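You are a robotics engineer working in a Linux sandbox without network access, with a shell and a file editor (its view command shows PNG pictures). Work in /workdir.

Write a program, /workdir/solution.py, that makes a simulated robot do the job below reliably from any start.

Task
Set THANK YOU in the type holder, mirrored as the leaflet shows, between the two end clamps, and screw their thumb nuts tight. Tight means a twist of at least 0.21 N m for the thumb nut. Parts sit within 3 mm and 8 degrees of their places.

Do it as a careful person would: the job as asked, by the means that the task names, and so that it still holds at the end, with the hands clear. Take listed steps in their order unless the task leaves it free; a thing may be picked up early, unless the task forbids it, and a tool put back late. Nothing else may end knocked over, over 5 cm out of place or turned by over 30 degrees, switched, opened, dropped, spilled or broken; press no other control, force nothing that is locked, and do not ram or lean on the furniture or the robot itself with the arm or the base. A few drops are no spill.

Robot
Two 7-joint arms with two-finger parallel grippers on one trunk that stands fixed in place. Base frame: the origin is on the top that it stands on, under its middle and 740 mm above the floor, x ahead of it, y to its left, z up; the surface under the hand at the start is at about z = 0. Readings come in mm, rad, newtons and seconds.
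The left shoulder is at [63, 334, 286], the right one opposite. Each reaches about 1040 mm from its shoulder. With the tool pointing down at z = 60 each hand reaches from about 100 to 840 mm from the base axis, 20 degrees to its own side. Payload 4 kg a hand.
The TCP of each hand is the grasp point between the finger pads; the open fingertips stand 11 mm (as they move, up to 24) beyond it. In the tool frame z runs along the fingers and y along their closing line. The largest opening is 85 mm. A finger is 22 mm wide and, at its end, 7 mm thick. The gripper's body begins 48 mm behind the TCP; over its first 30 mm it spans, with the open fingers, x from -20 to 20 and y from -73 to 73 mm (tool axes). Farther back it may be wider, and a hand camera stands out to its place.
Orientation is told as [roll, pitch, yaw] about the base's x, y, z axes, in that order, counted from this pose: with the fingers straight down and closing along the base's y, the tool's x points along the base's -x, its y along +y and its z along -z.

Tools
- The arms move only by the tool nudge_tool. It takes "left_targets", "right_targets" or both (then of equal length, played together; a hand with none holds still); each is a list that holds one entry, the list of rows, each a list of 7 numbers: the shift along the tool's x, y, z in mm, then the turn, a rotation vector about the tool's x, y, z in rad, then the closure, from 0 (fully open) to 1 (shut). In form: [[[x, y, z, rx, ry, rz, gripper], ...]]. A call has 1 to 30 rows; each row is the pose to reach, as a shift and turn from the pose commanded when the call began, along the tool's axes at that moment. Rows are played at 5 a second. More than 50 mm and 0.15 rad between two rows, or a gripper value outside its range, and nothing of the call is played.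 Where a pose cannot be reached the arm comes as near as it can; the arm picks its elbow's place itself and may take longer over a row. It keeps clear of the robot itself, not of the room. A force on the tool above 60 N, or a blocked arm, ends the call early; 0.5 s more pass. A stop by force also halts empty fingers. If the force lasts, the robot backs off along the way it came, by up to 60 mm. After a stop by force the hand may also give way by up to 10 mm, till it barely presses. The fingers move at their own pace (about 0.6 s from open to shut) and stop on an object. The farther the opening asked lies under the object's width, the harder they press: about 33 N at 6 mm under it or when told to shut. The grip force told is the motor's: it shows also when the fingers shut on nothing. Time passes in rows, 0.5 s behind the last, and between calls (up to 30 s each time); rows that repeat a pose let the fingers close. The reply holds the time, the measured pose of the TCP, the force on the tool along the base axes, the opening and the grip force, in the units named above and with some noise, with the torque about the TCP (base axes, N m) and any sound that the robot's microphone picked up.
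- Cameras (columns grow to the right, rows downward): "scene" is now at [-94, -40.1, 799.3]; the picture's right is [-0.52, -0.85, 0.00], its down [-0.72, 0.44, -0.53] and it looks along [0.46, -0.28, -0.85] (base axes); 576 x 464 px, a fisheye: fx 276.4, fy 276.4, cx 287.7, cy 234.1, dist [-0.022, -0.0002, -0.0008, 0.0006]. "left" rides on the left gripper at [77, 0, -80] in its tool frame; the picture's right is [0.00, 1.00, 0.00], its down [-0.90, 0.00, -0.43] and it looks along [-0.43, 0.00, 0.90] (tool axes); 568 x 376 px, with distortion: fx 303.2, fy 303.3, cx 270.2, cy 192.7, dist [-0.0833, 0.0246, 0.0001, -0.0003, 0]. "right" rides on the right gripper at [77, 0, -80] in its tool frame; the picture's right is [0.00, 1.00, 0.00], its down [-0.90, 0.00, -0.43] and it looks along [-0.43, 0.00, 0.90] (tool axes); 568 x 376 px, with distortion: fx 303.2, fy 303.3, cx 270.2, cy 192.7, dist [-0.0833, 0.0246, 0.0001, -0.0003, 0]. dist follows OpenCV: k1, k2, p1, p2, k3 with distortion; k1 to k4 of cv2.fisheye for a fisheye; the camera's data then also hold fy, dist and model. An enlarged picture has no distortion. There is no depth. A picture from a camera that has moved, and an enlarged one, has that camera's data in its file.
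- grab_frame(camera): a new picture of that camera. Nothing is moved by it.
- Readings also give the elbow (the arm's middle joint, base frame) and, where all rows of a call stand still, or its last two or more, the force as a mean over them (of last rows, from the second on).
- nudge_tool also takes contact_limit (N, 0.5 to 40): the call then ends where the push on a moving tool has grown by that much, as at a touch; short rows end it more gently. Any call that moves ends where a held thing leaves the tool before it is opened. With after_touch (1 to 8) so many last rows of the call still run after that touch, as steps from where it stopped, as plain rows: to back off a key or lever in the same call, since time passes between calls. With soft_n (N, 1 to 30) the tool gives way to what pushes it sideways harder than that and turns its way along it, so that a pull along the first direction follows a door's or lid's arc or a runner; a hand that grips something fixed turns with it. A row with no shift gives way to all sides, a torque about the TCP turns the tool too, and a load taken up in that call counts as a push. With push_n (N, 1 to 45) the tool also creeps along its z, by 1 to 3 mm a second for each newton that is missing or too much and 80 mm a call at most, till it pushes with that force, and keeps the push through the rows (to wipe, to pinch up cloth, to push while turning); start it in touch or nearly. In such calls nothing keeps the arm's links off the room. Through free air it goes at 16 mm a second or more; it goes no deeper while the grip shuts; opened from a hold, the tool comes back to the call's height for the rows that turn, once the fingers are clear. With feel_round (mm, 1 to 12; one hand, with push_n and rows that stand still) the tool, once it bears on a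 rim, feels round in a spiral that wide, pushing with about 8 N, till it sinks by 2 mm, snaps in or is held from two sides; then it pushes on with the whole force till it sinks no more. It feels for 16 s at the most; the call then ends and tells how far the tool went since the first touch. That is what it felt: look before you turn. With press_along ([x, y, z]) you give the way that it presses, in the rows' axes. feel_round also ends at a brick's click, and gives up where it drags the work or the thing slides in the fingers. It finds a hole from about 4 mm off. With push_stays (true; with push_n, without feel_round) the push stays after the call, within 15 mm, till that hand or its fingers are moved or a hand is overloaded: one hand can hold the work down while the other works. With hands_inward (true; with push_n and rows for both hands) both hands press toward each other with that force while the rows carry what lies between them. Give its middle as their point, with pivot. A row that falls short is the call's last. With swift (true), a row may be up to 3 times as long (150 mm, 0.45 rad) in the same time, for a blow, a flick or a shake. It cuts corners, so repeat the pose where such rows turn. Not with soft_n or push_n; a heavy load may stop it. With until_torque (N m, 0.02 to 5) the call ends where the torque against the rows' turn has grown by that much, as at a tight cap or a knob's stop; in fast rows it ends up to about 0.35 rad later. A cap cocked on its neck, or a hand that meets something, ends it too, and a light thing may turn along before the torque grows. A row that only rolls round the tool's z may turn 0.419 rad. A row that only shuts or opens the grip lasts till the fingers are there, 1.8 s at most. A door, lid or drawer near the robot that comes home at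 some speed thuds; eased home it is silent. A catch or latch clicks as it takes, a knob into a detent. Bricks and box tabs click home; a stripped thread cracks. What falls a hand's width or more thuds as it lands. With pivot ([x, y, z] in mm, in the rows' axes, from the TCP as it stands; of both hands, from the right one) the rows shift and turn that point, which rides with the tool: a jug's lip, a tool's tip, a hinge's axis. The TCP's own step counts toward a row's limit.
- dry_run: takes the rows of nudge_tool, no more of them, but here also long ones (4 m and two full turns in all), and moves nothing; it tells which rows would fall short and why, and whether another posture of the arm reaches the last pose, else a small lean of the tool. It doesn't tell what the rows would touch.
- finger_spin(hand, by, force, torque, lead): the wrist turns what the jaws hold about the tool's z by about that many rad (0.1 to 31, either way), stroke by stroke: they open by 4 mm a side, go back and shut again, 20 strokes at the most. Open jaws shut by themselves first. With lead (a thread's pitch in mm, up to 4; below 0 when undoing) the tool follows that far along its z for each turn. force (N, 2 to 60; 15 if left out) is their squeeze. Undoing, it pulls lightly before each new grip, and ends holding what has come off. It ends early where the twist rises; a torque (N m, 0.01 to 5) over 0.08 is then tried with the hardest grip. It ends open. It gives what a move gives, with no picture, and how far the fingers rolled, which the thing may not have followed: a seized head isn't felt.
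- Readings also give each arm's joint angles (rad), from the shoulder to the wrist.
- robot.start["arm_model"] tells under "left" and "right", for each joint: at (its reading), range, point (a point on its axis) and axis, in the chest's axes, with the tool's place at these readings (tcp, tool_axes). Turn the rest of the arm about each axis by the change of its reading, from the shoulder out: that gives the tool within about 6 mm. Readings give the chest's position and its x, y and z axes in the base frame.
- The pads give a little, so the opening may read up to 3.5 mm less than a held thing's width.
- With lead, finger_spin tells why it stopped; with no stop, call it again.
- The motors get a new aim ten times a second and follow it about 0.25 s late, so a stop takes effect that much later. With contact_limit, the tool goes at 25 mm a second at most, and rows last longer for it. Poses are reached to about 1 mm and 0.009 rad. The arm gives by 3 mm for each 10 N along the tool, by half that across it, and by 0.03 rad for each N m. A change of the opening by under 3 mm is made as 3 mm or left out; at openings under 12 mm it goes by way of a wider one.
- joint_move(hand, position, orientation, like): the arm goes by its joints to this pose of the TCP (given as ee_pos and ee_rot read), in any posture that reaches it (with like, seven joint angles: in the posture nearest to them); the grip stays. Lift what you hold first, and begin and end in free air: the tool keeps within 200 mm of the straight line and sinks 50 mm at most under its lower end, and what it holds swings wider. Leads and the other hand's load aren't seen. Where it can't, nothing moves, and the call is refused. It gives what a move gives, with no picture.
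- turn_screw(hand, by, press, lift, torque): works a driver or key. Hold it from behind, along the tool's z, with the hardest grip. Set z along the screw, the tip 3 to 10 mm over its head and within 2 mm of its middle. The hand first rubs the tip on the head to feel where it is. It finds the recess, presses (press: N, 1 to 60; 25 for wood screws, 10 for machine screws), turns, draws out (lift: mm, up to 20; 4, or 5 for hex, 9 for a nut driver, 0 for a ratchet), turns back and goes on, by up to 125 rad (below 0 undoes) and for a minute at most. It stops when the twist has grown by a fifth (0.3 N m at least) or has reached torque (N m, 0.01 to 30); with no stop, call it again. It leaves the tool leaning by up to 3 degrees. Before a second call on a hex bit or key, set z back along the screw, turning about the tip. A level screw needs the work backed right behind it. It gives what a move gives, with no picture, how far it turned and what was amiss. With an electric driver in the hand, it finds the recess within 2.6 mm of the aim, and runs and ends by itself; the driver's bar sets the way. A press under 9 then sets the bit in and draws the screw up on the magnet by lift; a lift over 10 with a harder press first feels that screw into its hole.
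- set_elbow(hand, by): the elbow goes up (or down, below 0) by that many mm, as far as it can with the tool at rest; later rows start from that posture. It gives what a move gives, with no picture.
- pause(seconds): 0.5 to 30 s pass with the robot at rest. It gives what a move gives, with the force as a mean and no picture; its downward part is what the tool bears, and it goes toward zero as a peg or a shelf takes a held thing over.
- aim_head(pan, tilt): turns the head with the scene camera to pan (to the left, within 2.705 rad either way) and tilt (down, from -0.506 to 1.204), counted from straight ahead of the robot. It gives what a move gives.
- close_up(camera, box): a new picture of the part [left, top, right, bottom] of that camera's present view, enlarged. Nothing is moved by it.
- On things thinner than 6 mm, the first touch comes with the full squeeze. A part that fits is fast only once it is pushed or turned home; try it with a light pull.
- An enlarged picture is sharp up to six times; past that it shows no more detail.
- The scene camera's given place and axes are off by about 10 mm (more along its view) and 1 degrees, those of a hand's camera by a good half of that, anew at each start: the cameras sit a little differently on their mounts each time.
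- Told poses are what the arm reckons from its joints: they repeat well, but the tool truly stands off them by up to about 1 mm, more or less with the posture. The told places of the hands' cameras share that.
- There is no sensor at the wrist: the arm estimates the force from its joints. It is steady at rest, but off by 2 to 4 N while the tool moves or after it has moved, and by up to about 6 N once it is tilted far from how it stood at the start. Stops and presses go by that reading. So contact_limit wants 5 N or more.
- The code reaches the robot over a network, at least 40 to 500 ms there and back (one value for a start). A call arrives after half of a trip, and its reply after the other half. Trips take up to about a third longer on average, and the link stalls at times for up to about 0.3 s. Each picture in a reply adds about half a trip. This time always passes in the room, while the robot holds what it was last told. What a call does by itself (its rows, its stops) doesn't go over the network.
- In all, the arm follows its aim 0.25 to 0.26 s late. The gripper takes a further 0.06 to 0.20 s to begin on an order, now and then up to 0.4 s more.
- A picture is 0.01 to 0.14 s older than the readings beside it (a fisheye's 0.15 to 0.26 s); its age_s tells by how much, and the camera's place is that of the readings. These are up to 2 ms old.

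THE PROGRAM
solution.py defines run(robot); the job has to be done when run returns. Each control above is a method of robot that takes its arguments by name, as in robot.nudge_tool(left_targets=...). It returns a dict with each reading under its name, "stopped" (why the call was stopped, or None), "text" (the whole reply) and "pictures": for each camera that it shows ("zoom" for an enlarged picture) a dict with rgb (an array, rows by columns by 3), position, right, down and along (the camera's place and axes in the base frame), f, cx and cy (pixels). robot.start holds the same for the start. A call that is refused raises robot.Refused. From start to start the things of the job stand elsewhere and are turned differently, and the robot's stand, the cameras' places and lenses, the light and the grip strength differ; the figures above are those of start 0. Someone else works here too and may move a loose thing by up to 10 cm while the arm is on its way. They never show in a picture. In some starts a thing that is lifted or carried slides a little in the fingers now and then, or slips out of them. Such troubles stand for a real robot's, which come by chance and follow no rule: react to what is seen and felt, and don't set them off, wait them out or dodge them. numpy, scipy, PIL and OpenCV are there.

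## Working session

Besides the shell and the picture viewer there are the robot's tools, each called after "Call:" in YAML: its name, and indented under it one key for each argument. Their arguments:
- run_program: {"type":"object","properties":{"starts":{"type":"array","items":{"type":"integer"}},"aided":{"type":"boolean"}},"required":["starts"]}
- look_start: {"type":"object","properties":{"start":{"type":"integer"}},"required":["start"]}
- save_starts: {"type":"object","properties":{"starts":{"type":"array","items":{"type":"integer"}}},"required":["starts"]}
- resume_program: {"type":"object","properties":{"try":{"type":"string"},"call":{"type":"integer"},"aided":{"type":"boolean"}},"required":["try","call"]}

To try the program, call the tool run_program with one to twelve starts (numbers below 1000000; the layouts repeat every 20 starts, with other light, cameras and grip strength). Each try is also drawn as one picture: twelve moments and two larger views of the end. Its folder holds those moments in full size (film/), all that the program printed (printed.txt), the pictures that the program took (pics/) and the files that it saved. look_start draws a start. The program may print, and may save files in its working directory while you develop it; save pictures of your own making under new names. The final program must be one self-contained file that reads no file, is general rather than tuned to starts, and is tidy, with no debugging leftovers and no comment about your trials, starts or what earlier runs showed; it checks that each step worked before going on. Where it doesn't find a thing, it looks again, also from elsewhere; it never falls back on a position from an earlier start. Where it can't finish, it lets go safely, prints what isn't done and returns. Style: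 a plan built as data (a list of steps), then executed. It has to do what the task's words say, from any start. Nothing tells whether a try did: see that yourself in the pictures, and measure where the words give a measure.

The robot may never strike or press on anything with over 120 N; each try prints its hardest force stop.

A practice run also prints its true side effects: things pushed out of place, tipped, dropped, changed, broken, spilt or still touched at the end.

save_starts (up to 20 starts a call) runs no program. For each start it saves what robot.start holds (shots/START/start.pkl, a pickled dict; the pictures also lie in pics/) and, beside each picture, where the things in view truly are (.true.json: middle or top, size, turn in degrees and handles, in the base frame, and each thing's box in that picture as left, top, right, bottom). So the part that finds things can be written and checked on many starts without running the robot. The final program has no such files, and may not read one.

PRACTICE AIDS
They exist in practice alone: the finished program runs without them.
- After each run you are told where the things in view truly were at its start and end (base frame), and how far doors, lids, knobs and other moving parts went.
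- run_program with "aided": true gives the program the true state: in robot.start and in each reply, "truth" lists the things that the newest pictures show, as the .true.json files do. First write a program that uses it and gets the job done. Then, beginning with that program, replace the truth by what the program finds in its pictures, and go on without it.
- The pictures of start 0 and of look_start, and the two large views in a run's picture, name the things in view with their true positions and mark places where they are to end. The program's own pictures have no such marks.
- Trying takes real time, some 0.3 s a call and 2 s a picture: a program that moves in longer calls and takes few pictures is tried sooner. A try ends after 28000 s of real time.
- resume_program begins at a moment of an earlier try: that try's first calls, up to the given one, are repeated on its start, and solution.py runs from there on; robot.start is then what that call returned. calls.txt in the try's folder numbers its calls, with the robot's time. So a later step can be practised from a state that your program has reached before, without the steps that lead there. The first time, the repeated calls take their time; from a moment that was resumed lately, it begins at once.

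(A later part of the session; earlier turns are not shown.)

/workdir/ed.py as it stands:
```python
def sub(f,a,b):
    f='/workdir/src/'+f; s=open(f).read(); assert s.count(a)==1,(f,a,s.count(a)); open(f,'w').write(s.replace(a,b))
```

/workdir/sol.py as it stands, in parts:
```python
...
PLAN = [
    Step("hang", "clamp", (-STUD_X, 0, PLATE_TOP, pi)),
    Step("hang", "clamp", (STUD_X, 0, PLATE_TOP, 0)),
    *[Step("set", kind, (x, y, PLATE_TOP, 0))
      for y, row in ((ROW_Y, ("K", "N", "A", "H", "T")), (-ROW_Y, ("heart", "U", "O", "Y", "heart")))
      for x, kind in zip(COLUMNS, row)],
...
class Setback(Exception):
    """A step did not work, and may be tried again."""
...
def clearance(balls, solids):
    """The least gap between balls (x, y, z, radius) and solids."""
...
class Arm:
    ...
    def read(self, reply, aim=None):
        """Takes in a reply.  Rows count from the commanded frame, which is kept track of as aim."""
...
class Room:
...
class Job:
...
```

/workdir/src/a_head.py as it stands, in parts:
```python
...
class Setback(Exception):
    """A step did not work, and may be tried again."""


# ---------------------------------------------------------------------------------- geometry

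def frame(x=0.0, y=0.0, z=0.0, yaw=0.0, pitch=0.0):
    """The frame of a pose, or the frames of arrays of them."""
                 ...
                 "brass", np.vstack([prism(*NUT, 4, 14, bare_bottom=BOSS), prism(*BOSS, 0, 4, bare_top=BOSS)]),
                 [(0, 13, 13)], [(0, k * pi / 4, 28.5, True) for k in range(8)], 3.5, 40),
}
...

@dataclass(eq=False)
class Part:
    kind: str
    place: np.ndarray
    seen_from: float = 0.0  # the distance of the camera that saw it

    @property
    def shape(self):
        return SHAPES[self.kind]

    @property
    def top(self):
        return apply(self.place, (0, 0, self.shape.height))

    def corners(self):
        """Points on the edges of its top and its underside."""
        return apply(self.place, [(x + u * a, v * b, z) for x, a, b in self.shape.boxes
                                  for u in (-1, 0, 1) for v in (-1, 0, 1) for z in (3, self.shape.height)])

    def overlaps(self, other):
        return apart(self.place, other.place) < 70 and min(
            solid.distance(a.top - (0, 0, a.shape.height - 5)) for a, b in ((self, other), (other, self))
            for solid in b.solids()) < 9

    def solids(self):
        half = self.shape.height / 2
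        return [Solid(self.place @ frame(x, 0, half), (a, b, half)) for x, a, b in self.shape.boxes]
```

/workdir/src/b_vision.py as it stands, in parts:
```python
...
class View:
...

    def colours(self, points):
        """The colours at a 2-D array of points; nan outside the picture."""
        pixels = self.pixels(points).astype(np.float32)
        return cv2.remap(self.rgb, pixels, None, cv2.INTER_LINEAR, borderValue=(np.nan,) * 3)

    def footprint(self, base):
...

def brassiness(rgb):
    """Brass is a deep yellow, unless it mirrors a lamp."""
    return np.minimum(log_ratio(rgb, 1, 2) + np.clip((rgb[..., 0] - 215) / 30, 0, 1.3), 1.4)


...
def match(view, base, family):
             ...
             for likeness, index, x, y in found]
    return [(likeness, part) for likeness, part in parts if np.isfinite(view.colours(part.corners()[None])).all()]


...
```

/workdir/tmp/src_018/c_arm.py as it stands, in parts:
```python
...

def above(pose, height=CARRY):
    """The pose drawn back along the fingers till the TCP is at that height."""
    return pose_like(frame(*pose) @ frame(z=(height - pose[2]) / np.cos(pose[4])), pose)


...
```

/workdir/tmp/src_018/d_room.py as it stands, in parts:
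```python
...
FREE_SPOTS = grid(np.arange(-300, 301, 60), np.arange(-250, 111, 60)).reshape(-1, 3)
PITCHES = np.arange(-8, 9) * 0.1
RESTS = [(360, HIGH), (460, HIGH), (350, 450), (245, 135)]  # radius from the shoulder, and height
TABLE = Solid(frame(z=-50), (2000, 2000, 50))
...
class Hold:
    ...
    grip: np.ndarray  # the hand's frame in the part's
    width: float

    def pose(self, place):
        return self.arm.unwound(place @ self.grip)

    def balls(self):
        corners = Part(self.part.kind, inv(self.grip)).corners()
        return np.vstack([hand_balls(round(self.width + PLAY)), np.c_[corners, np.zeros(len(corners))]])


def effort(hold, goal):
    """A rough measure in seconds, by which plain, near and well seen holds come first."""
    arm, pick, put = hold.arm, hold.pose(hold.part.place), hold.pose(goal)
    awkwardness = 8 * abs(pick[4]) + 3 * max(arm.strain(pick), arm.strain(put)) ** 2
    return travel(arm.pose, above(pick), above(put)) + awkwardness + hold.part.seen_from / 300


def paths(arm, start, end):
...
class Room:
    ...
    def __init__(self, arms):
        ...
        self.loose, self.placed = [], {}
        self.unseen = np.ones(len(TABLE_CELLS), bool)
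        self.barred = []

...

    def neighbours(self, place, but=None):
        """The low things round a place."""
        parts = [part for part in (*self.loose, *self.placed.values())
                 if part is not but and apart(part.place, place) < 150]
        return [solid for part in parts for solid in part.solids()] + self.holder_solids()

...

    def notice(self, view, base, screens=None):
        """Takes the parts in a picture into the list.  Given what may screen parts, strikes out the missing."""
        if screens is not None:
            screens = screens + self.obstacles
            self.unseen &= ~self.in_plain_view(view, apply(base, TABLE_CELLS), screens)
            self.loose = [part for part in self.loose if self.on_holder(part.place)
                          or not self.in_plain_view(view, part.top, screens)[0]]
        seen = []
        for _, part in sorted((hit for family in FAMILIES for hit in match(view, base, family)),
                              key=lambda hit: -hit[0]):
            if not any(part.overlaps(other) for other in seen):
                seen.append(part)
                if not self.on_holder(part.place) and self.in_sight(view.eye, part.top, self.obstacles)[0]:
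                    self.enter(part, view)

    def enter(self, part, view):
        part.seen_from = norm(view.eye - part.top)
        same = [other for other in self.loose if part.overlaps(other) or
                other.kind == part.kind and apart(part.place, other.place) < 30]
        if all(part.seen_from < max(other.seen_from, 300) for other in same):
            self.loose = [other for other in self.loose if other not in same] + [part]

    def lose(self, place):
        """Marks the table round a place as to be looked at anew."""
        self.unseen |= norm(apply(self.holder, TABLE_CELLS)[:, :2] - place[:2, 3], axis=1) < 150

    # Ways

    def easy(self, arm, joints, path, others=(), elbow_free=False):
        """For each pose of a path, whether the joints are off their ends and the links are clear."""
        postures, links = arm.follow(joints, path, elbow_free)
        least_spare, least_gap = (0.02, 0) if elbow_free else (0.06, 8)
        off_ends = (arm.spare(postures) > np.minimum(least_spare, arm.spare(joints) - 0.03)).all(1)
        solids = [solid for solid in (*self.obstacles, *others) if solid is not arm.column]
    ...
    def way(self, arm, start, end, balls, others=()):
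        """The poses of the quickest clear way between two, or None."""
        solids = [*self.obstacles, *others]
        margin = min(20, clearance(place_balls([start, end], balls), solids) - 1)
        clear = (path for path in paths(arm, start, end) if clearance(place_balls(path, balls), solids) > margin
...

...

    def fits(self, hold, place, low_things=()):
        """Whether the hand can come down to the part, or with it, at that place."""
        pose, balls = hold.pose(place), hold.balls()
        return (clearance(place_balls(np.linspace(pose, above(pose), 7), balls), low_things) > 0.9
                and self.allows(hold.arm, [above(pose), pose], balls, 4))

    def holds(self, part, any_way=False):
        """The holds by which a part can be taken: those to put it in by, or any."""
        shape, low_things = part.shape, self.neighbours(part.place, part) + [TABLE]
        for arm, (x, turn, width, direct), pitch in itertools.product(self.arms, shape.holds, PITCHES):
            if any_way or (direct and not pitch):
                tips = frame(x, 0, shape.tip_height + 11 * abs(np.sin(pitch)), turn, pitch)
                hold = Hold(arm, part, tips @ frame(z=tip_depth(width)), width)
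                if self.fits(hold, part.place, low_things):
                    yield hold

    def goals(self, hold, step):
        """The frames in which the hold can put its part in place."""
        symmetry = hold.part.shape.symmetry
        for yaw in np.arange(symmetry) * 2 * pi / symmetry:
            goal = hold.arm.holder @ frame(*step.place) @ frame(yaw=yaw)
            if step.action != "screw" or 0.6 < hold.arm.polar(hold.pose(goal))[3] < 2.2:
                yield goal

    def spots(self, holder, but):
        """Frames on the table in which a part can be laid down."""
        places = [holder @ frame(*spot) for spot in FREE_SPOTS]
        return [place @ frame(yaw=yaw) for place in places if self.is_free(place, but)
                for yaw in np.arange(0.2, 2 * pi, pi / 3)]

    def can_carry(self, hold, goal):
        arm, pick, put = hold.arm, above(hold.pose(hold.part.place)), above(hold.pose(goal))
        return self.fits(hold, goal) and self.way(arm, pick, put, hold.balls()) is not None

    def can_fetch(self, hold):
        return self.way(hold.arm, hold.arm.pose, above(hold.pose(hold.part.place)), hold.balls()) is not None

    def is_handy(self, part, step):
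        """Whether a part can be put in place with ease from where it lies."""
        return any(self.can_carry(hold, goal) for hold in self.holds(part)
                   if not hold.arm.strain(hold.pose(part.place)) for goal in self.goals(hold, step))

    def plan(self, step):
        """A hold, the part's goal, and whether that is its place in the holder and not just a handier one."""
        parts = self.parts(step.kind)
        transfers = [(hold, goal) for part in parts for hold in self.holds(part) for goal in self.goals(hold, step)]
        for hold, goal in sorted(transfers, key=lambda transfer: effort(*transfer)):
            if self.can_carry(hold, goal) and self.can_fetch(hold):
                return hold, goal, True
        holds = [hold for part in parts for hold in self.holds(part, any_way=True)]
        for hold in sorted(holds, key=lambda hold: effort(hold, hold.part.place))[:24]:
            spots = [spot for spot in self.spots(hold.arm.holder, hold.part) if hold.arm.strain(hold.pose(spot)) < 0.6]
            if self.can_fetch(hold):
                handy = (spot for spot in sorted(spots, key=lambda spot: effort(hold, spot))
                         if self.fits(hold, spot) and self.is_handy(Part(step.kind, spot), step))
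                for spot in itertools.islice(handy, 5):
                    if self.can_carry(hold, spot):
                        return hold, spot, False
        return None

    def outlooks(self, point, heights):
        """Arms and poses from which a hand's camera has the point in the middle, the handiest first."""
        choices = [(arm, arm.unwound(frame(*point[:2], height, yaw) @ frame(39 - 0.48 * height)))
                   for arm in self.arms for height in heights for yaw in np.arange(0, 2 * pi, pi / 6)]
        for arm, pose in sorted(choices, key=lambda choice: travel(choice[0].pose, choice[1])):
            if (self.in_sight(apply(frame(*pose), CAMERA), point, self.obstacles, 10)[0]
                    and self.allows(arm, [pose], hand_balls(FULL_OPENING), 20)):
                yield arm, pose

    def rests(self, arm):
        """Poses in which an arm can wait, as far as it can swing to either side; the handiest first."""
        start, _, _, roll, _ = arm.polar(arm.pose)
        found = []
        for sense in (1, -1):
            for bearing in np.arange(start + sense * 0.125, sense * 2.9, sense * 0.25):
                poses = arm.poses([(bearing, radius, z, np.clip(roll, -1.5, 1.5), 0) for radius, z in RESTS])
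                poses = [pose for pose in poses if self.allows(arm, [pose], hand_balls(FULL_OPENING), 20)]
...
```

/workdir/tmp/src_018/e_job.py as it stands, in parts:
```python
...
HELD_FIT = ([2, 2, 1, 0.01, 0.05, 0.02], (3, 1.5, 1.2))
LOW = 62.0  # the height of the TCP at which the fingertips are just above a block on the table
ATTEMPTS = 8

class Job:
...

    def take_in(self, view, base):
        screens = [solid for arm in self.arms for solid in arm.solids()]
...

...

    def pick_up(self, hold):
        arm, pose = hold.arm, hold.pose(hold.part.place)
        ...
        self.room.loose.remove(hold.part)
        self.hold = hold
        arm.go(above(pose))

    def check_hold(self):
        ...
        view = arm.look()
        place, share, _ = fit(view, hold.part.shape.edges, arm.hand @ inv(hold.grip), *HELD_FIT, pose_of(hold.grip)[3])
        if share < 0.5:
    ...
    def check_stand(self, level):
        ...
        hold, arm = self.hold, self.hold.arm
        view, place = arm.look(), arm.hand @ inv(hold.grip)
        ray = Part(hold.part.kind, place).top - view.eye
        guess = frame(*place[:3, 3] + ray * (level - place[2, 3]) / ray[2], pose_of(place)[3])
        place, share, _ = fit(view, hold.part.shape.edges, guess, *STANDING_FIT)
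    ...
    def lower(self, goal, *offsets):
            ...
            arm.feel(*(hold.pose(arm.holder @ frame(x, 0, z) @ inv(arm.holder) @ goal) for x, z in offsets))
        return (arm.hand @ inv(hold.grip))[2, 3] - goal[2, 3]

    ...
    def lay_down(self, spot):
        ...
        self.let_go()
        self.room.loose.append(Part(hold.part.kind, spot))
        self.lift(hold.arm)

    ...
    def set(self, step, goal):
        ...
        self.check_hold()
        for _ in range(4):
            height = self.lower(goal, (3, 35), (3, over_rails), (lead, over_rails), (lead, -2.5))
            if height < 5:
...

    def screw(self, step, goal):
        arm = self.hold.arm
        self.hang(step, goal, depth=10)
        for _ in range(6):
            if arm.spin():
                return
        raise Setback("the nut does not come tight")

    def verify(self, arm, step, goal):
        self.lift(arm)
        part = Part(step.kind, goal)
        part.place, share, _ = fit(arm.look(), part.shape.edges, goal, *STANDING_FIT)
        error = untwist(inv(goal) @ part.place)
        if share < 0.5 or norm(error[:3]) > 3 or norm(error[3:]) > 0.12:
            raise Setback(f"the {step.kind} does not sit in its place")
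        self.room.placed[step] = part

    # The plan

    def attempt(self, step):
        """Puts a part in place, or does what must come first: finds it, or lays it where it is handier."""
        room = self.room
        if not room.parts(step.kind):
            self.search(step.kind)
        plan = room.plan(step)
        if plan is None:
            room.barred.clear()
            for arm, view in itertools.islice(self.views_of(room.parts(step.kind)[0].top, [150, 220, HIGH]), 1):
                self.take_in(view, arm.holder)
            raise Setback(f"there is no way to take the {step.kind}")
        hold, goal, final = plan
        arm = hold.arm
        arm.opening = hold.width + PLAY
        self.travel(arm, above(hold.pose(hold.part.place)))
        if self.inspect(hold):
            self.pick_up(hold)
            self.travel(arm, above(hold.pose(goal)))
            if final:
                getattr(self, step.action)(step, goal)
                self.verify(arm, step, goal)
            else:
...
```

```bash
cd /workdir && export OMP_NUM_THREADS=1 && python3 - <<'EOF'
from ed import sub
import re
sub('a_head.py','''    """A step did not work, and may be tried again."""
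''','''    """A step did not work, and may be tried again."""


class Impasse(Exception):
    """The job cannot be finished."""
''')
s=open('src/a_head.py').read()
i=s.index('@dataclass(eq=False)\nclass Part:')
s=s[:i]+'''@dataclass(eq=False)
class Part:
    kind: str
    place: np.ndarray
    seen_from: float = 0.0  # the distance of the camera that saw it
    stray: bool = False  # it may lie in any way, and was not found by the figure on its top

    @property
    def shape(self):
        return SHAPES[self.kind]

    @property
    def middle(self):
        return apply(self.place, (0, 0, self.shape.height / 2))

    @property
    def tilt(self):
        return np.arccos(np.clip(self.place[2, 2], -1, 1))

    def corners(self, margin=0.0):
        """Points on the edges of its top and its underside."""
        return apply(self.place, [(x + u * (a + margin), v * (b + margin), z) for x, a, b in self.shape.boxes
                                  for u in (-1, 0, 1) for v in (-1, 0, 1) for z in (-margin, self.shape.height + margin)])

    def solids(self):
        half = self.shape.height / 2
        return [Solid(self.place @ frame(x, 0, half), (a, b, half)) for x, a, b in self.shape.boxes]

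    def overlaps(self, other):
        return apart(self.place, other.place) < 70 and min(
            solid.distance(a.middle) for a, b in ((self, other), (other, self)) for solid in b.solids()) < 9

    def lowered(self, level):
        """Its frame when it is lowered till it touches that level."""
        return frame(z=level - self.corners()[:, 2].min()) @ self.place

    def is_at(self, goal):
        shift = untwist(inv(goal) @ self.place)
        turn = wrap(shift[5], 2 * pi / self.shape.symmetry)
        return norm(shift[:3]) < 3 and abs(turn) < 0.12 and self.tilt < 0.12


'''
s=s.replace('[(0, 13, 13)], [(0, k','[(0, 14, 14)], [(0, k')
open('src/a_head.py','w').write(s)

sub('b_vision.py','''def brassiness(rgb):
    """Brass is a deep yellow, unless it mirrors a lamp."""
    return np.minimum(log_ratio(rgb, 1, 2) + np.clip((rgb[..., 0] - 215) / 30, 0, 1.3), 1.4)
''','''def glare(rgb):
    return np.clip((rgb[..., 0] - 215) / 30, 0, 1.3)


def brassiness(rgb):
    """Brass is a deep yellow, unless it mirrors a lamp."""
    return np.minimum(log_ratio(rgb, 1, 2) + glare(rgb), 1.4)


def evidence(view, material, known=()):
    """A picture that is 1 where a material shows, -1 where it does not, and 0 on the known parts."""
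    red, green, blue = np.moveaxis(view.tints, -1, 0)
    if material == "wood":
        level = np.minimum(green - blue + np.maximum(green, -0.1) / 2 - 0.09, 0.6 - green + blue) / 0.06
    elif material == "brass":
        level = (green - blue + glare(view.rgb) - 0.6) / 0.15
    else:
        level = (blue - red - 0.7) / 0.2
    picture = np.clip(level, -1, 1).astype(np.float32)
    for part in known:
        cv2.fillConvexPoly(picture, cv2.convexHull(view.pixels(part.corners(1.5)).astype(np.int32)), 0)
    return picture


def cover(view, picture, skin, places):
    """For each frame, the evidence summed over what shows of the skin, and the solid angle of that."""
    turns = places[:, :3, :3].transpose(0, 2, 1)
    points = skin[:, :3] @ turns + places[:, None, :3, 3]
    rays = view.eye - points
    angles = np.maximum(0, (skin[:, 3:] @ turns * rays).sum(-1)) / norm(rays, axis=-1) ** 3
    return (angles * view.sample(picture, points, 0)).sum(1), angles.sum(1)


def agreement(view, part):
    """From 1 where all of the part's outline is filled with its material, to -1 where none is."""
    found, whole = cover(view, evidence(view, part.shape.material), part.shape.skin, part.place[None])
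    return found[0] / whole[0]


def blobs(view, base, material, known):
    """Points over the table at which the material shows outside the known parts, the plainest first."""
    points = apply(base, grid(np.arange(-690, 691, 3), np.arange(-390, 391, 3), 14))
    share = cv2.blur(np.maximum(view.sample(evidence(view, material, known), points, 0), 0), (7, 7))
    peaks = (share > 0.4) & (share == cv2.dilate(share, np.ones((5, 5))))
    return points[peaks][np.argsort(-share[peaks])]


def locate(views, kind, point, known, level):
    """The part near a point that best fills the outlines in several views, and how well it does so.

    Trial frames on every side of the part climb by random steps; the poorer ones drop out.
    """
    shape, dice = SHAPES[kind], np.random.default_rng(0)
    skin = dice.permutation(shape.skin - (0, 0, shape.height / 2, 0, 0, 0))
    pictures = [evidence(view, shape.material, known) for view in views]
    places = np.array([frame(*point, yaw) @ rigid((0, 0, 0), side)
                       for side in Rotation.create_group("O").as_matrix() for yaw in (0, pi / 6, pi / 3)])
    for count, brood, spots, sizes in ((72, 5, 300, (10, 3)), (24, 8, 500, (4, 1)), (6, 16, len(skin), (2, 0.3))):
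        places = places[:count]
        for size in np.geomspace(*sizes, 20):
            steps = dice.normal(0, size, (count * brood, 6)) * dice.integers(0, 2, (count * brood, 6))
            steps[::brood] = 0
            trials = np.repeat(places, brood, axis=0)
            trials[:, :3, :3] = Rotation.from_rotvec(steps[:, 3:] / 25).as_matrix() @ trials[:, :3, :3]
            trials[:, :3, 3] += steps[:, :3]
            trials[:, 2, 3] = np.maximum(trials[:, 2, 3], level - (trials[:, 2, :3] @ skin[:, :3].T).min(1))
            found, whole = np.sum([cover(*pair, skin[:spots], trials) for pair in zip(views, pictures)], axis=0)
            best = np.arange(count) * brood + found.reshape(count, brood).argmax(1)
            best = best[np.argsort(-found[best])]
            places = trials[best]
    part = Part(kind, places[0] @ frame(z=-shape.height / 2), stray=True)
    return settle(part, level), found[best[0]] / whole[best[0]]


def settle(part, level):
    """Levels one of the lines along which the part is gripped, and lays it flat if it nearly lies so."""
    height = part.shape.height
    if part.kind == "clamp" and part.tilt > pi / 2:  # both its sides are alike
        part.place = part.place @ twist((0, 0, height, pi, 0, 0))
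    line = min((frame(z=height / 2, yaw=hold[1]) for hold in part.shape.holds),
               key=lambda line: abs((part.place @ line)[2, 1]))
    pose = pose_of(part.place @ line)
    lean = wrap(pose[4], pi / 2)
    flat = abs(lean) < 0.12
    part.place = frame(*pose[:4], pose[4] - flat * lean) @ inv(line)
    if flat and part.corners()[:, 2].min() < level + 4:
        part.place = part.lowered(level)
    return part
''')
sub('b_vision.py','''    def colours(self, points):
        """The colours at a 2-D array of points; nan outside the picture."""
        pixels = self.pixels(points).astype(np.float32)
        return cv2.remap(self.rgb, pixels, None, cv2.INTER_LINEAR, borderValue=(np.nan,) * 3)
''','''    def sample(self, picture, points, outside):
        pixels = self.pixels(points).astype(np.float32)
        return cv2.remap(picture, pixels, None, cv2.INTER_LINEAR, borderValue=(outside,) * 3)

    def colours(self, points):
        """The colours at a 2-D array of points; nan outside the picture."""
        return self.sample(self.rgb, points, np.nan)
''')
sub('b_vision.py','''    return [(likeness, part) for likeness, part in parts if np.isfinite(view.colours(part.corners()[None])).all()]''',
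'''    return [(likeness, part) for likeness, part in parts
            if np.isfinite(view.colours(part.corners()[None])).all() and agreement(view, part) > 0]''')
EOF
./build.sh; cat > tmp/t_ag4.py <<'EOF'
import sys; sys.path.insert(0,'/workdir/tmp')
from data import *
D=pickle.load(open('/workdir/tmp/ag_4.pkl','rb'))+pickle.load(open('/workdir/tmp/ag_11.pkl','rb'))
out=[]
for s in (4,6,7,9,10,11,12,13,14,16,17,18):
    for n,cam,v,H,T in load(f'018_start{s}'):
        if v.picture.get('model')=='fisheye': continue
        for d in D:
            if d['s']==s and d['n']==n and not d['onh']:
                sh=SHAPES[d['kind']]; pic=evidence(v,sh.material)
                # yaw was not kept: take the yaw whose projection has the stored weights
                Fs=np.array([H@frame(*apply(inv(H),d['pos'])[:2],0,y) for y in np.arange(0,2*pi,pi/20)])
                def same(F):
                    sk=sh.skin; w=np.maximum(0,((v.eye-apply(F,sk[:,:3]))*(sk[:,3:]@F[:3,:3].T)).sum(1)); w=w[w>0]
                    return abs(w-d['w']).max() if len(w)==len(d['w']) else 1e9
                F=min(Fs,key=same); d['F']=F; d['a']=agreement(v,Part(d['kind'],F))
                d['true']=d['near']==d['kind'] and d['d']<(30 if cam=='scene' else 15) and d['nz']<20
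                out.append({k:d[k] for k in d if k not in ('c','rgb','w','top')})
D=out; pickle.dump(D,open('/workdir/tmp/hits.pkl','wb'))
for m in ('wood','blue','brass'):
  for sc in (0,1):
    S=[d for d in D if SHAPES[d['kind']].material==m and (d['cam']=='scene')==sc]
    for tr in (1,0):
        a=[d['a'] for d in S if d['true']==tr]
        print(m,'scene' if sc else 'hand','true' if tr else 'false',len(a),np.percentile(a,[0,1,5,25,50,75,95,100]) if a else '')
print('low true')
for d in sorted([d for d in D if d['true']],key=lambda d:d['a'])[:12]: print(d['s'],d['n'],d['cam'],d['kind'],round(d['lk'],2),round(d['a'],2),round(d['d']),d['pos'])
print('high false')
for d in sorted([d for d in D if not d['true'] and d['kind']!='nut'],key=lambda d:-d['a'])[:14]: print(d['s'],d['n'],d['cam'],d['kind'],round(d['lk'],2),round(d['a'],2),d['near'],round(d['d']),d['nz'],d['pos'])
EOF
time python3 tmp/t_ag4.py
```

```text
wood hand true 1029 [-0.39  0.14  0.41  0.56  0.64  0.71  0.82  0.9 ]
wood hand false 46 [-1.   -1.   -1.   -0.98 -0.43  0.    0.41  0.56]
wood scene true 402 [-0.41 -0.38  0.5   0.63  0.69  0.75  0.84  0.89]
wood scene false 15 [-1.   -1.   -1.   -1.   -1.   -0.96 -0.26 -0.22]
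blue hand true 58 [0.22 0.24 0.36 0.51 0.62 0.76 0.83 0.92]
blue hand false 3 [-0.64 -0.64 -0.61 -0.49 -0.33 -0.11  0.07  0.11]
blue scene true 50 [0.18 0.19 0.27 0.59 0.7  0.8  0.87 0.91]
blue scene false 0 
brass hand true 104 [-0.14 -0.05 -0.01  0.2   0.6   0.71  0.77  0.83]
brass hand false 33 [-0.35 -0.34 -0.29 -0.03  0.27  0.63  0.77  0.91]
brass scene true 94 [0.02 0.03 0.09 0.66 0.71 0.74 0.78 0.82]
brass scene false 22 [-0.54 -0.54 -0.51 -0.47 -0.39 -0.01  0.86  0.89]
low true
4 229 scene T 0.83 -0.41 27 [ 486.4  -476.03   28.35]
4 206 scene T 0.81 -0.4 29 [ 485.35 -474.97   28.35]
4 196 scene T 0.83 -0.4 27 [ 486.4  -476.03   28.35]
4 217 scene T 0.82 -0.39 28 [ 486.05 -475.68   28.35]
16 104 right A 0.87 -0.39 3 [ 304.11 -377.08   27.79]
4 219 scene T 0.84 -0.38 27 [ 486.4  -476.03   28.35]
4 186 scene T 0.85 -0.38 27 [ 486.4  -476.03   28.35]
4 227 scene T 0.83 -0.38 28 [ 486.05 -475.68   28.35]
4 194 scene T 0.82 -0.38 28 [ 486.05 -475.68   28.35]
4 184 scene T 0.82 -0.37 28 [ 486.05 -475.68   28.35]
4 220 scene T 0.81 -0.34 27 [ 486.4  -476.03   28.35]
4 187 scene T 0.81 -0.33 27 [ 486.4  -476.03   28.35]
high false
16 39 right heart 0.85 0.56 leaflet 63 133.0 [403.9   24.8   29.32]
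7 10 right A 0.81 0.44 leaflet 156 133.0 [ 496.45 -117.21   28.51]
12 11 right heart 0.85 0.42 leaflet 252 133.0 [757.19  -0.07  28.66]
13 215 right A 0.82 0.38 leaflet 165 133.0 [ 755.42 -148.93   29.94]
13 271 left Y 0.86 0.38 Y 25 65.0 [ 126.2  -206.49   28.  ]
18 11 left heart 0.86 0.34 leaflet 234 133.0 [519.66 172.99  28.62]
4 95 right T 0.84 0.33 K 52 67.0 [ 399.42 -609.8    28.12]
6 66 right T 0.8 0.28 U 4 14.0 [ 684.76 -343.68   28.97]
10 11 left heart 0.88 0.15 leaflet 178 133.0 [643.49 112.29  28.39]
14 52 right clamp 0.69 0.11 clamp 23 5.0 [206.42 -86.94   9.97]
18 17 left T 0.8 0.11 U 10 14.0 [ 230.27 -219.93   28.61]
18 32 left heart 0.86 0.08 nut 210 7.0 [407.19 257.79  28.66]
13 374 right Y 0.84 0.02 leaflet 187 133.0 [803.88 -84.95  30.1 ]
18 11 left heart 0.87 -0.04 leaflet 188 133.0 [551.5  122.09  28.6 ]
real	0m32.301s
user	0m30.188s
sys	0m0.969s
```

```bash
cd /workdir && export OMP_NUM_THREADS=1 && python3 - <<'EOF'
import pickle, numpy as np
np.set_printoptions(suppress=True,precision=1)
D=pickle.load(open('tmp/hits.pkl','rb'))
for d in D:
    if not d['true'] and d['kind'] not in('nut','clamp') and d['near']!='leaflet' and d['a']>-0.7: print(d['s'],d['n'],d['cam'],d['kind'],round(d['lk'],2),round(d['a'],2),d['near'],round(d['d']),d['nz'],d['pos'])
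print()
for d in D:
    if d['true'] and d['kind'] in('nut',) and d['a']<0.2: print(d['s'],d['n'],d['cam'],round(d['lk'],2),round(d['a'],2),round(d['d']),end=' | ')
EOF
for r in runs/018_start*; do grep -B1 -A1 "notice" $r/log.txt | grep "fit share" | awk '{print $6}'; done | sort | uniq -c | head -30
```

```text
4 89 right T 0.81 -0.62 K 32 14.0 [ 323.9 -410.5   28.3]
4 95 right T 0.84 0.33 K 52 67.0 [ 399.4 -609.8   28.1]
6 66 right T 0.8 0.28 U 4 14.0 [ 684.8 -343.7   29. ]
7 2 scene T 0.83 -0.28 clamp 338 5.0 [905.2 717.4  27.4]
7 2 scene T 0.81 -0.22 clamp 382 5.0 [960.4 664.5  27.4]
7 3 scene T 0.81 -0.58 clamp 338 5.0 [904.8 717.8  27.4]
13 271 left Y 0.86 0.38 Y 25 65.0 [ 126.2 -206.5   28. ]
14 108 left T 0.83 -0.52 N 25 14.0 [ 274.3 -345.1   28.7]
14 115 left T 0.85 -0.46 N 26 14.0 [ 275.7 -344.4   28.7]
14 122 left T 0.84 -0.48 N 26 14.0 [ 275.7 -344.4   28.7]
14 128 left T 0.84 -0.47 N 26 14.0 [ 275.7 -344.4   28.7]
16 39 right T 0.82 -0.36 heart 17 14.0 [259.6  12.2  29. ]
16 201 left T 0.82 -0.41 heart 27 14.0 [299.4  -2.3  28.8]
16 204 left T 0.81 -0.45 heart 27 14.0 [298.   -4.4  28.8]
16 207 left T 0.85 -0.41 heart 27 14.0 [299.4  -2.3  28.8]
16 213 left T 0.83 -0.42 heart 27 14.0 [299.4  -2.3  28.8]
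16 219 left T 0.84 -0.43 heart 27 14.0 [299.4  -2.3  28.8]
18 17 left T 0.8 0.11 U 10 14.0 [ 230.3 -219.9   28.6]
18 32 left heart 0.86 0.08 nut 210 7.0 [407.2 257.8  28.7]
18 106 left T 0.81 -0.44 N 23 14.0 [ 183.9 -108.6   28.6]
18 112 left T 0.81 -0.43 N 23 14.0 [ 183.9 -108.6   28.6]
18 118 left T 0.82 -0.44 N 23 14.0 [ 182.8 -109.6   28.6]
18 124 left T 0.82 -0.43 N 24 14.0 [ 183.9 -110.7   28.6]

4 5 scene 0.68 0.09 12 | 4 6 scene 0.68 0.11 11 | 4 30 left 0.83 0.01 14 | 4 186 scene 0.68 0.05 13 | 4 196 scene 0.67 0.03 13 | 4 206 scene 0.68 0.02 13 | 4 218 scene 0.69 0.13 12 | 4 219 scene 0.68 0.04 13 | 4 220 scene 0.68 0.09 13 | 6 17 left 0.72 0.12 12 | 6 41 right 0.7 0.15 10 | 7 15 right 0.68 0.07 13 | 7 33 right 0.71 0.13 11 | 7 76 left 0.73 -0.03 14 | 9 11 left 0.81 0.17 8 | 9 53 right 0.74 0.18 10 | 9 189 left 0.67 -0.04 13 | 10 11 left 0.86 0.15 8 | 10 14 left 0.78 0.16 9 | 10 39 right 0.74 0.19 10 | 10 75 right 0.7 0.11 10 | 10 82 right 0.72 -0.01 10 | 11 40 left 0.83 -0.01 13 | 12 32 right 0.77 0.16 11 | 12 55 left 0.84 -0.01 14 | 12 112 right 0.71 -0.01 15 | 13 11 left 0.86 -0.05 13 | 13 79 left 0.69 0.19 8 | 13 341 scene 0.72 0.17 16 | 16 10 left 0.79 0.13 10 | 17 10 left 0.8 0.12 11 | 17 31 left 0.83 0.12 7 | 17 55 right 0.78 -0.14 14 | 18 11 left 0.78 0.16 13 | 18 32 left 0.69 0.2 10 |       1 0.64
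      1 0.74
      1 0.75
      1 0.77
      1 0.79
      1 0.82
      4 0.83
      1 0.85
      1 0.86
      1 0.87
      2 0.88
      2 0.89
      2 0.90
      2 0.91
      6 0.92
     10 0.93
      6 0.94
     15 0.95
     17 0.96
     33 0.97
     19 0.98
     15 0.99
     38 1.00
```

```bash
cd /workdir && export OMP_NUM_THREADS=1 && python3 - <<'EOF'
from ed import sub
sub('c_arm.py','''def above(pose, height=CARRY):
    """The pose drawn back along the fingers till the TCP is at that height."""
''','''def above(pose, height=None):
    """The pose drawn back along the fingers till the TCP is at that height, or clear of the parts."""
    height = height or max(CARRY, pose[2] + 40)
''')
sub('d_room.py','PITCHES = np.arange(-8, 9) * 0.1\n','''PITCHES = np.arange(-9, 10) * 0.1
DEPTHS = [9.5, 4.5, 2.5, 0.5, -3]  # how far the fingertips may reach down past the middle of a part
SHIFTS = [-4.5, 0, 3]  # and how far aside, so that they also clear the table when it has been turned over
''')
sub('d_room.py','''    width: float

    def pose(self, place):
        return self.arm.unwound(place @ self.grip)

    def balls(self):
        corners = Part(self.part.kind, inv(self.grip)).corners()
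        return np.vstack([hand_balls(round(self.width + PLAY)), np.c_[corners, np.zeros(len(corners))]])
''','''    width: float
    stance: np.ndarray  # the part's frame over a spot, as near to upright as this hold can lay it down

    @property
    def held(self):
        return Part(self.part.kind, self.arm.hand @ inv(self.grip))

    def pose(self, place):
        return self.arm.unwound(place @ self.grip)

    def fingers(self):
        return hand_balls(round(self.width + PLAY))

    def balls(self):
        corners = Part(self.part.kind, inv(self.grip)).corners()
        return np.vstack([self.fingers(), np.c_[corners, np.zeros(len(corners))]])
''')
sub('d_room.py','''    awkwardness = 8 * abs(pick[4]) + 3 * max(arm.strain(pick), arm.strain(put)) ** 2
''','''    awkwardness = 8 * max(abs(pick[4]), abs(put[4])) + 3 * max(arm.strain(pick), arm.strain(put)) ** 2
''')
sub('d_room.py','''        self.unseen = np.ones(len(TABLE_CELLS), bool)
''','''        self.unseen, self.lost_at = np.ones(len(TABLE_CELLS), bool), None
''')
sub('d_room.py','''    def neighbours(self, place, but=None):
        """The low things round a place."""
        parts = [part for part in (*self.loose, *self.placed.values())
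                 if part is not but and apart(part.place, place) < 150]
''','''    @property
    def known(self):
        return [*self.loose, *self.placed.values()]

    def neighbours(self, place, but=None):
        """The low things round a place."""
        parts = [part for part in self.known if part is not but and apart(part.place, place) < 150]
''')
s=open('src/d_room.py').read()
i=s.index('    def notice(self, view, base, screens=None):'); j=s.index('    # Ways\n')
s=s[:i]+'''    def notice(self, view, base, screens=None):
        """Takes the parts in a picture into the list.  Given what may screen parts, strikes out the missing."""
        solids = (screens or []) + self.obstacles
        if screens:
            self.unseen &= ~self.in_plain_view(view, apply(base, TABLE_CELLS), solids)
            self.loose = [part for part in self.loose if not self.in_plain_view(view, part.middle, solids)[0]
                          or part.stray and agreement(view, part) > 0]
        seen = [part for part in self.loose if part.stray]
        for _, part in sorted((hit for family in FAMILIES for hit in match(view, base, family)),
                              key=lambda hit: -hit[0]):
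            if not any(part.overlaps(other) for other in seen):
                seen.append(part)
                if not self.on_holder(part.place) and self.in_sight(view.eye, part.middle, solids)[0]:
                    self.enter(part, view)

    def enter(self, part, view):
        part.seen_from = norm(view.eye - part.middle)
        same = [other for other in self.loose if part.overlaps(other) or
                other.kind == part.kind and apart(part.place, other.place) < 30]
        if all(part.seen_from < max(other.seen_from, 300) for other in same):
            self.loose = [other for other in self.loose if other not in same] + [part]

    def suspects(self, view, base, kind, screens):
        """Points at which a picture shows the material of a kind of part, though no part is known there."""
        points = blobs(view, base, SHAPES[kind].material, self.known)
        return list(points[self.in_sight(view.eye, points, screens + self.obstacles, 12)])

    def lose(self, place):
        """Marks the table round a place as to be looked at anew."""
        self.lost_at = np.r_[place[:2, 3], 15]
        self.unseen |= norm(apply(self.holder, TABLE_CELLS) - self.lost_at, axis=1) < 150

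'''+s[j:]
s=s.replace('''        solids = [*self.obstacles, *others]
        margin =''','''        solids = [*self.obstacles, *others, *(solid for part in self.loose if part.stray for solid in part.solids())]
        margin =''')
i=s.index('    def fits(self, hold'); j=s.index('    def goals(self')
s=s[:i]+'''    def fits(self, hold, place, low_things=()):
        """Whether the hand can come down to the part, or with it, at that place."""
        pose = hold.pose(place)
        return (clearance(place_balls(np.linspace(pose, above(pose), 7), hold.fingers()), [TABLE, *low_things]) > 0.9
                and self.allows(hold.arm, [above(pose), pose], hold.balls(), 4))

    def holds(self, part):
        """The holds by which a part can be taken and put in place."""
        shape, low_things = part.shape, self.neighbours(part.place, part)
        for arm, (x, turn, width, direct) in itertools.product(self.arms, shape.holds):
            hold = Hold(arm, part, frame(x, 0, shape.tip_height + tip_depth(width), turn), width, np.eye(4))
            if direct and part.tilt < 0.02 and self.fits(hold, part.place, low_things):
                yield hold

    def any_holds(self, part):
        """The holds by which a part can be taken and laid down on the table, however it lies."""
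        shape, low_things = part.shape, self.neighbours(part.place, part)
        for arm, (x, turn, width, _), pitch in itertools.product(self.arms, shape.holds, PITCHES):
            line = frame(x, 0, shape.height / 2, turn)
            *middle, lean = pose_of(part.place @ line)
            leans = [rest for rest in (0, pi / 2, -pi / 2, pi) if abs(wrap(pitch + rest - lean)) < PITCHES[-1] + 0.01]
            if abs((part.place @ line)[2, 1]) > 0.02 or not leans:
                continue
            stance = Part(part.kind, line @ frame(pitch=leans[0]) @ inv(line)).lowered(0)
            if abs(wrap(lean - leans[0])) > 1:
                shifts = np.multiply(SHIFTS, np.sign(pitch))
            else:
                shifts = [0]
            for depth, shift in itertools.product(DEPTHS, shifts):
                tips = frame(*middle) @ frame(shift, 0, 11 * abs(np.sin(pitch)) - depth, 0, pitch)
                hold = Hold(arm, part, inv(part.place) @ tips @ frame(z=tip_depth(width)), width, stance)
                if clearance(place_balls(hold.pose(stance), hold.fingers()), [TABLE]) > 1.5 \\
                        and self.fits(hold, part.place, low_things):
                    yield hold
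                    break

'''+s[j:]
i=s.index('    def is_handy(self'); j=s.index('    def outlooks(self')
s=s[:i]+'''    def is_handy(self, part, step):
        """Whether a part can with ease be put in place from where it lies, or else be turned more upright."""
        if part.tilt > 0.02:
            return any(hold.stance[2, 2] > part.place[2, 2] + 0.5 for hold in self.any_holds(part))
        return part.kind != step.kind or any(
            self.can_carry(hold, goal) for hold in self.holds(part)
            if not hold.arm.strain(hold.pose(part.place)) for goal in self.goals(hold, step))

    def transfer(self, parts, step):
        """A hold by which one of the parts can be put in place, and its goal."""
        transfers = [(hold, goal) for part in parts for hold in self.holds(part) for goal in self.goals(hold, step)]
        return next(((hold, goal) for hold, goal in sorted(transfers, key=lambda transfer: effort(*transfer))
                     if self.can_carry(hold, goal) and self.can_fetch(hold)), None)

    def relocation(self, parts, step):
        """A hold by which one of the parts can be laid where it is handier, and its goal."""
        holds = sorted((hold for part in parts for hold in self.any_holds(part)),
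                       key=lambda hold: effort(hold, hold.part.place) - 30 * hold.stance[2, 2])
        for hold in filter(self.can_fetch, holds[:30]):
            spots = [spot for spot in self.spots(hold, hold.part) if hold.arm.strain(hold.pose(spot)) < 0.6]
            handy = (spot for spot in sorted(spots, key=lambda spot: effort(hold, spot))
                     if self.fits(hold, spot) and self.is_handy(Part(hold.part.kind, spot), step))
            for spot in itertools.islice(handy, 5):
                if self.can_carry(hold, spot):
                    return hold, spot
        return None

    def plan(self, step):
        """A hold, the part's goal, and whether that is its place in the holder and not just a handier one."""
        parts = [part for part in self.parts(step.kind) if self.on_holder(part.place)] or self.parts(step.kind)
        crowd = [other for other in self.loose
                 if other not in parts and any(apart(other.place, part.place) < 70 for part in parts)]
        for method, choice in ((self.transfer, parts), (self.relocation, parts), (self.relocation, crowd)):
            found = method(choice, step)
            if found:
                return *found, method == self.transfer
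        return None

'''+s[j:]
open('src/d_room.py','w').write(s)
sub('d_room.py','''    def spots(self, holder, but):
        """Frames on the table in which a part can be laid down."""
        places = [holder @ frame(*spot) for spot in FREE_SPOTS]
        return [place @ frame(yaw=yaw) for place''','''    def spots(self, hold, but=None):
        """Frames on the table in which the hold's part can be laid down."""
        places = [hold.arm.holder @ frame(*spot) for spot in FREE_SPOTS]
        return [place @ frame(yaw=yaw) @ hold.stance for place''')

s=open('src/e_job.py').read()
s=s.replace('LOW = 62.0  # the height of the TCP at which the fingertips are just above a block on the table\nATTEMPTS = 8','ATTEMPTS = 12')
i=s.index('    def take_in(self, view, base):'); j=s.index('    def pick_up(self')
s=s[:i]+'''    def screens(self):
        """What the arms and the part in hand hide."""
        return [solid for thing in self.arms + ([self.hold.held] if self.hold else []) for solid in thing.solids()]

    def take_in(self, view, base):
        self.room.notice(view, base, self.screens())

    def examine(self, kind, point):
        """Looks from all sides at what may be a part of that kind, and takes it into the list if it is."""
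        room, views, material = self.room, [], SHAPES[kind].material
        for arm, view in itertools.islice(self.views_of(point, [150, 220, HIGH]), 4):
            self.take_in(view, arm.holder)
            room.loose = [part for part in room.loose if part.kind != kind or norm(part.middle - point) > 35]
            near = [blob for blob in blobs(view, arm.holder, material, room.known) if norm(blob - point) < 60]
            if near:
                views.append(view)
                point = min(near, key=lambda blob: norm(blob - point))
            elif not views:
                return
        if len(views) > 1:
            part, filled = locate(views, kind, point, room.known, arm.holder[2, 3])
            if filled > 0.4:
                room.loose.append(part)

    def search_views(self):
        """Lists of views and their bases: where a part was lost, from the head, and all over the table."""
        room = self.room
        cells = apply(room.holder, TABLE_CELLS)

        def by_hand(point):
            return [(view, arm.holder) for arm, view in itertools.islice(self.views_of(point, [220, HIGH]), 1)]

        if room.lost_at is not None:
            yield by_hand(room.lost_at)
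        yield [(View(tile, self.scene_mount), room.holder) for tile in self.scene_tiles(self.scene())]
        for anew in (False, True):
            room.unseen |= anew
            while room.unseen.any():
                crowds = (norm(cells[:, None] - cells[room.unseen], axis=-1) < 160).sum(1)
                index = np.argmax(crowds * room.unseen)
                room.unseen[index] = False
                yield by_hand(cells[index])

    def search(self, kind, count):
        """Looks round till so many parts of a kind are known."""
        room, examined = self.room, []
        for views in self.search_views():
            for view, base in views:
                self.take_in(view, base)
            for point in [point for pair in views for point in room.suspects(*pair, kind, self.screens())]:
                if len(room.parts(kind)) < count and all(norm(point - other) > 30 for other in examined):
                    examined.append(point)
                    self.examine(kind, point)
            if len(room.parts(kind)) >= count:
                room.lost_at = None
                return
        raise Impasse(f"a {kind} is not to be found")

    # Handling parts

    def inspect(self, hold):
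        """Looks at the part under the hand.  Returns whether it is still about there, and can be taken so."""
        room, arm, old = self.room, hold.arm, hold.part
        view = arm.look()
        if old.stray and agreement(view, old) > 0.3:
            return True
        room.loose.remove(old)
        self.take_in(view, arm.holder)
        part = min(room.parts(old.kind), key=lambda part: apart(part.place, old.place), default=None)
        if old.stray or part is None or apart(part.place, old.place) > 20:
            room.lose(old.place)
            return False
        place, share, _ = fit(view, part.shape.edges, part.place, *STANDING_FIT)
        if share < (0.87 if part.kind == "nut" else 0.5):  # a nut looks much the same upside down
            self.examine(part.kind, part.middle)
            return False
        x, y, _, yaw, _ = pose_of(place)
        old_yaw = pose_of(old.place)[3]
        turn = wrap(yaw - old_yaw, 2 * pi / part.shape.symmetry)
        part.place, hold.part = frame(x, y, part.place[2, 3], old_yaw + turn), part
        return abs(turn) < 0.3 and room.fits(hold, part.place, room.neighbours(part.place, part))

'''+s[j:]
open('src/e_job.py','w').write(s)
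sub('e_job.py','''        self.hold = hold
        arm.go(above(pose))''','''        self.hold = hold
        arm.go(pose + (0, 0, 25, 0, 0), above(pose))''')
sub('e_job.py','fit(view, hold.part.shape.edges, arm.hand @ inv(hold.grip), *HELD_FIT','fit(view, hold.part.shape.edges, hold.held.place, *HELD_FIT')
sub('e_job.py','''        view, place = arm.look(), arm.hand @ inv(hold.grip)
        ray = Part(hold.part.kind, place).top - view.eye
''','''        view, place = arm.look(), hold.held.place
        ray = apply(place, (0, 0, hold.part.shape.height)) - view.eye
''')
sub('e_job.py','        return (arm.hand @ inv(hold.grip))[2, 3] - goal[2, 3]','        return hold.held.place[2, 3] - goal[2, 3]')
sub('e_job.py','''        self.room.loose.append(Part(hold.part.kind, spot))
''','''        self.room.loose.append(Part(hold.part.kind, spot, stray=spot[2, 2] < 0.9))
''')
sub('e_job.py','''        for _ in range(4):
            height = self.lower(goal, (3, 35), (3, over_rails), (lead''','''        for aside in (3, 3, 3, 14, 26):
            height = self.lower(goal, (aside, 35), (aside, over_rails), (lead''')
s=open('src/e_job.py').read()
i=s.index('    def screw(self, step, goal):')
s=s[:i]+'''    def screw(self, step, goal):
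        arm = self.hold.arm
        self.hang(step, goal, depth=10)
        if not any(arm.spin() for _ in range(6)):
            raise Impasse("the nut does not come tight")

    def sighting(self, view, kind, goal):
        """The part that a picture shows at that goal, or None."""
        place, share, _ = fit(view, SHAPES[kind].edges, goal, *STANDING_FIT)
        part = Part(kind, place)
        return part if share > 0.5 and part.is_at(goal) else None

    def confirm(self, steps, views):
        """Looks till the parts of the steps have been seen in their places.  The others count as lost."""
        room, steps = self.room, list(steps)
        for step in steps:
            room.placed.pop(step, None)
        for arm, view in views:
            for step in list(steps):
                part = self.sighting(view, step.kind, arm.holder @ frame(*step.place))
                if part:
                    room.placed[step] = part
                    steps.remove(step)
            if not steps:
                return
        room.lose(room.holder @ frame(*steps[0].place))
        trouble = Impasse if any(step.action == "screw" for step in steps) else Setback
        raise trouble(f"the {steps[0].kind} does not sit in its place")

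    def verify(self, arm, step, goal):
        self.lift(arm)
        others = itertools.islice(self.views_of(goal[:3, 3], [CARRY + 30, 220]), 2)
        self.confirm([step], itertools.chain([(arm, arm.look())], others))

    # The plan

    def attempt(self, step):
        """Puts a part in place, or does what must come first: finds it, or lays it where it is handier."""
        room = self.room
        needed = sum(other.kind == step.kind and other not in room.placed for other in PLAN)
        if len(room.parts(step.kind)) < needed:
            self.search(step.kind, needed)
        plan = room.plan(step)
        if plan is None:
            room.barred.clear()
            self.examine(step.kind, room.parts(step.kind)[0].middle)
            raise Setback(f"there is no way to take the {step.kind}")
        hold, goal, final = plan
        arm = hold.arm
        arm.opening = hold.width + PLAY
        self.travel(arm, above(hold.pose(hold.part.place)))
        if self.inspect(hold):
            self.pick_up(hold)
            self.travel(arm, above(hold.pose(goal)))
            if final:
                getattr(self, step.action)(step, goal)
                self.verify(arm, step, goal)
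            else:
                self.lay_down(goal)

    def recover(self):
        """Gets the hands empty and up."""
        hold = self.hold
        if hold and hold.arm.width < 15:
            self.room.lose(hold.arm.hand)
            self.let_go()
        for arm in self.arms:
            self.lift(arm)
        if self.hold:
            spots = sorted(self.room.spots(hold), key=lambda spot: travel(hold.arm.pose, hold.pose(spot)))
            for spot in itertools.islice((spot for spot in spots if self.room.fits(hold, spot)), 1):
                self.travel(hold.arm, above(hold.pose(spot)))
                self.lay_down(spot)

    def carry_out(self, step):
        for _ in range(ATTEMPTS):
            try:
                self.recover()
                if not self.hold:
                    self.attempt(step)
            except Setback as setback:
                print(f"Setback: {setback}.")
            if step in self.room.placed:
                print(f"Done: {step}.")
                return
        raise Impasse(f"all attempts to {step} have failed")

    def execute(self, plan):
        """Carries out the steps, looks the work over, and does again what has come undone."""
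        for _ in range(3):
            for step in plan:
                if step not in self.room.placed:
                    self.carry_out(step)
            try:
                return self.confirm(plan, itertools.islice(self.views_of(self.room.holder[:3, 3], [150, 220]), 4))
            except Setback as setback:
                print(f"Setback: {setback}.")

    def finish(self):
        for _ in range(3):
            with suppress(Setback):
                self.recover()
        for arm in self.room.arms:
            if arm.pose[2] < HIGH - 50:
                with suppress(Setback):
                    self.rest(arm, (pose for pose in self.room.rests(arm) if pose[2] >= HIGH))


def run(robot):
    job = Job(robot)
    try:
        job.survey()
        job.execute(PLAN)
    except (Setback, Impasse) as reason:
        print(f"Giving up: {reason}.")
    if job.room.holder is not None:
        job.finish()
    for step in PLAN:
        if step not in job.room.placed:
            print(f"Not done: {step}.")
'''
open('src/e_job.py','w').write(s)
EOF
grep -n "\.top\b" src/*.py; ./build.sh; cat tmp/t_plan.py
```

```text
import sys,json,time,pickle; sys.path.insert(0,'/workdir')
from sol import *
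import sol
np.set_printoptions(suppress=True,linewidth=200,precision=2)
M,HH=pickle.load(open('tmp/scene_mounts.pkl','rb'))
def kind(t):
    n=t['name'].split(); return n[1].upper() if n[0]=='letter' else 'heart' if n[0]=='heart' else n[-1]
def truth(s):
    T={}
    for cam in ('scene','left','right'):
        for t in json.load(open(f'shots/{s}/pics/000_{cam}.true.json'))['things']:
            T[(t['name'],tuple(t['centre']))]=t
    return list(T.values())
class R: pass
def setup(s):
    r=R(); r.start=pickle.load(open(f'shots/{s}/start.pkl','rb'))
    arms=[Arm(r,n) for n in ('left','right')]; room=Room(arms); room.holder=HH[s]
    for a in arms: a.holder=HH[s]
    room.furnish([View(r.start['pictures']['scene'],twist(M[s]))])
    for t in truth(s):
        if t['name']!='leaflet':
            pl=frame(*t['centre'][:2],0,np.radians(t['yaw']))
            if kind(t)=='clamp': pl=pl@frame(10.5)
            room.loose.append(Part(kind(t),pl))
    return arms,room
def sim(room,arm,pose,balls):
    path=room.way(arm,arm.pose,pose,balls)
    if path is None: return None
    n=len(path); fresh=False; k=0
    while len(path):
        ok=room.easy(arm,arm.joints,path[:ROWS],elbow_free=True); c=len(ok) if ok.all() else np.argmin(ok)
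        if c==0 and fresh: print('STUCK',arm.name,path[0]); return None
        for T in frame(*path[:c].T):
            for _ in range(2): arm.joints,_=arm.toward(arm.joints,T,True)
        if c: arm.pose=path[c-1]
        path=path[c:]; fresh=False
        if not ok.all() or abs(arm.joints[2])>.45: arm.joints=arm.posture(arm.pose); sim.resets+=1; fresh=True; k+=1
    return round(n/5,1),k
sim.resets=0
def shuffle(room,seed):
    g=np.random.default_rng(seed); P=[p.place for p in room.loose]; kinds=[p.kind for p in room.loose]
    B=[i for i,k in enumerate(kinds) if k not in('clamp','nut')]; perm=dict(zip(B,g.permutation(B)))
    for i,p in enumerate(room.loose):
        c=10.5*(p.kind=='clamp'); p.place=P[perm.get(i,i)]@frame(-c)@frame(yaw=g.uniform(0,7))@frame(c)
if __name__=='__main__':
  seed=int(sys.argv[1])
  for s in [int(a) for a in sys.argv[2:]]:
    arms,room=setup(s); T=0; t0=time.time(); sim.resets=0; out=[]; rel=0
    if seed: shuffle(room,seed*100+s)
    for a in arms:
        a.pose=np.r_[a.pose[:2],330,a.polar(a.pose)[0]+pi,0]; a.joints=a.posture(a.pose)
    for step in PLAN:
        if not any(q.kind==step.kind for q in room.loose): continue
        for k in range(3):
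            t=time.time(); p=room.plan(step)
            if p is None: out.append(('  ',step.kind,'NO PLAN',[pose_of(q.place)[[0,1,3]] for q in room.loose if q.kind==step.kind],round(time.time()-t,1))); break
            hold,goal,final=p; arm=hold.arm; pick,put=hold.pose(hold.part.place),hold.pose(goal); rel+=not final
            a=sim(room,arm,above(pick),hold.balls()); b=a and sim(room,arm,above(put),hold.balls())
            if (k and not final) or not b or time.time()-t>6 or abs(pick[4])>.5: out.append(('  ',step.kind,arm.name,'final' if final else 'RELOC',pick,put,a,b,round(time.time()-t,1)))
            if not b: continue
            T+=a[0]+b[0]; hold.part.place=goal
            if final: room.loose.remove(hold.part); room.placed[step]=hold.part; break
    print('START',s,'travel',round(T),'cpu',round(time.time()-t0),'resets',sim.resets,'reloc',rel,'left',len(room.loose))
    for o in out: print(*o)
    sys.stdout.flush()
```

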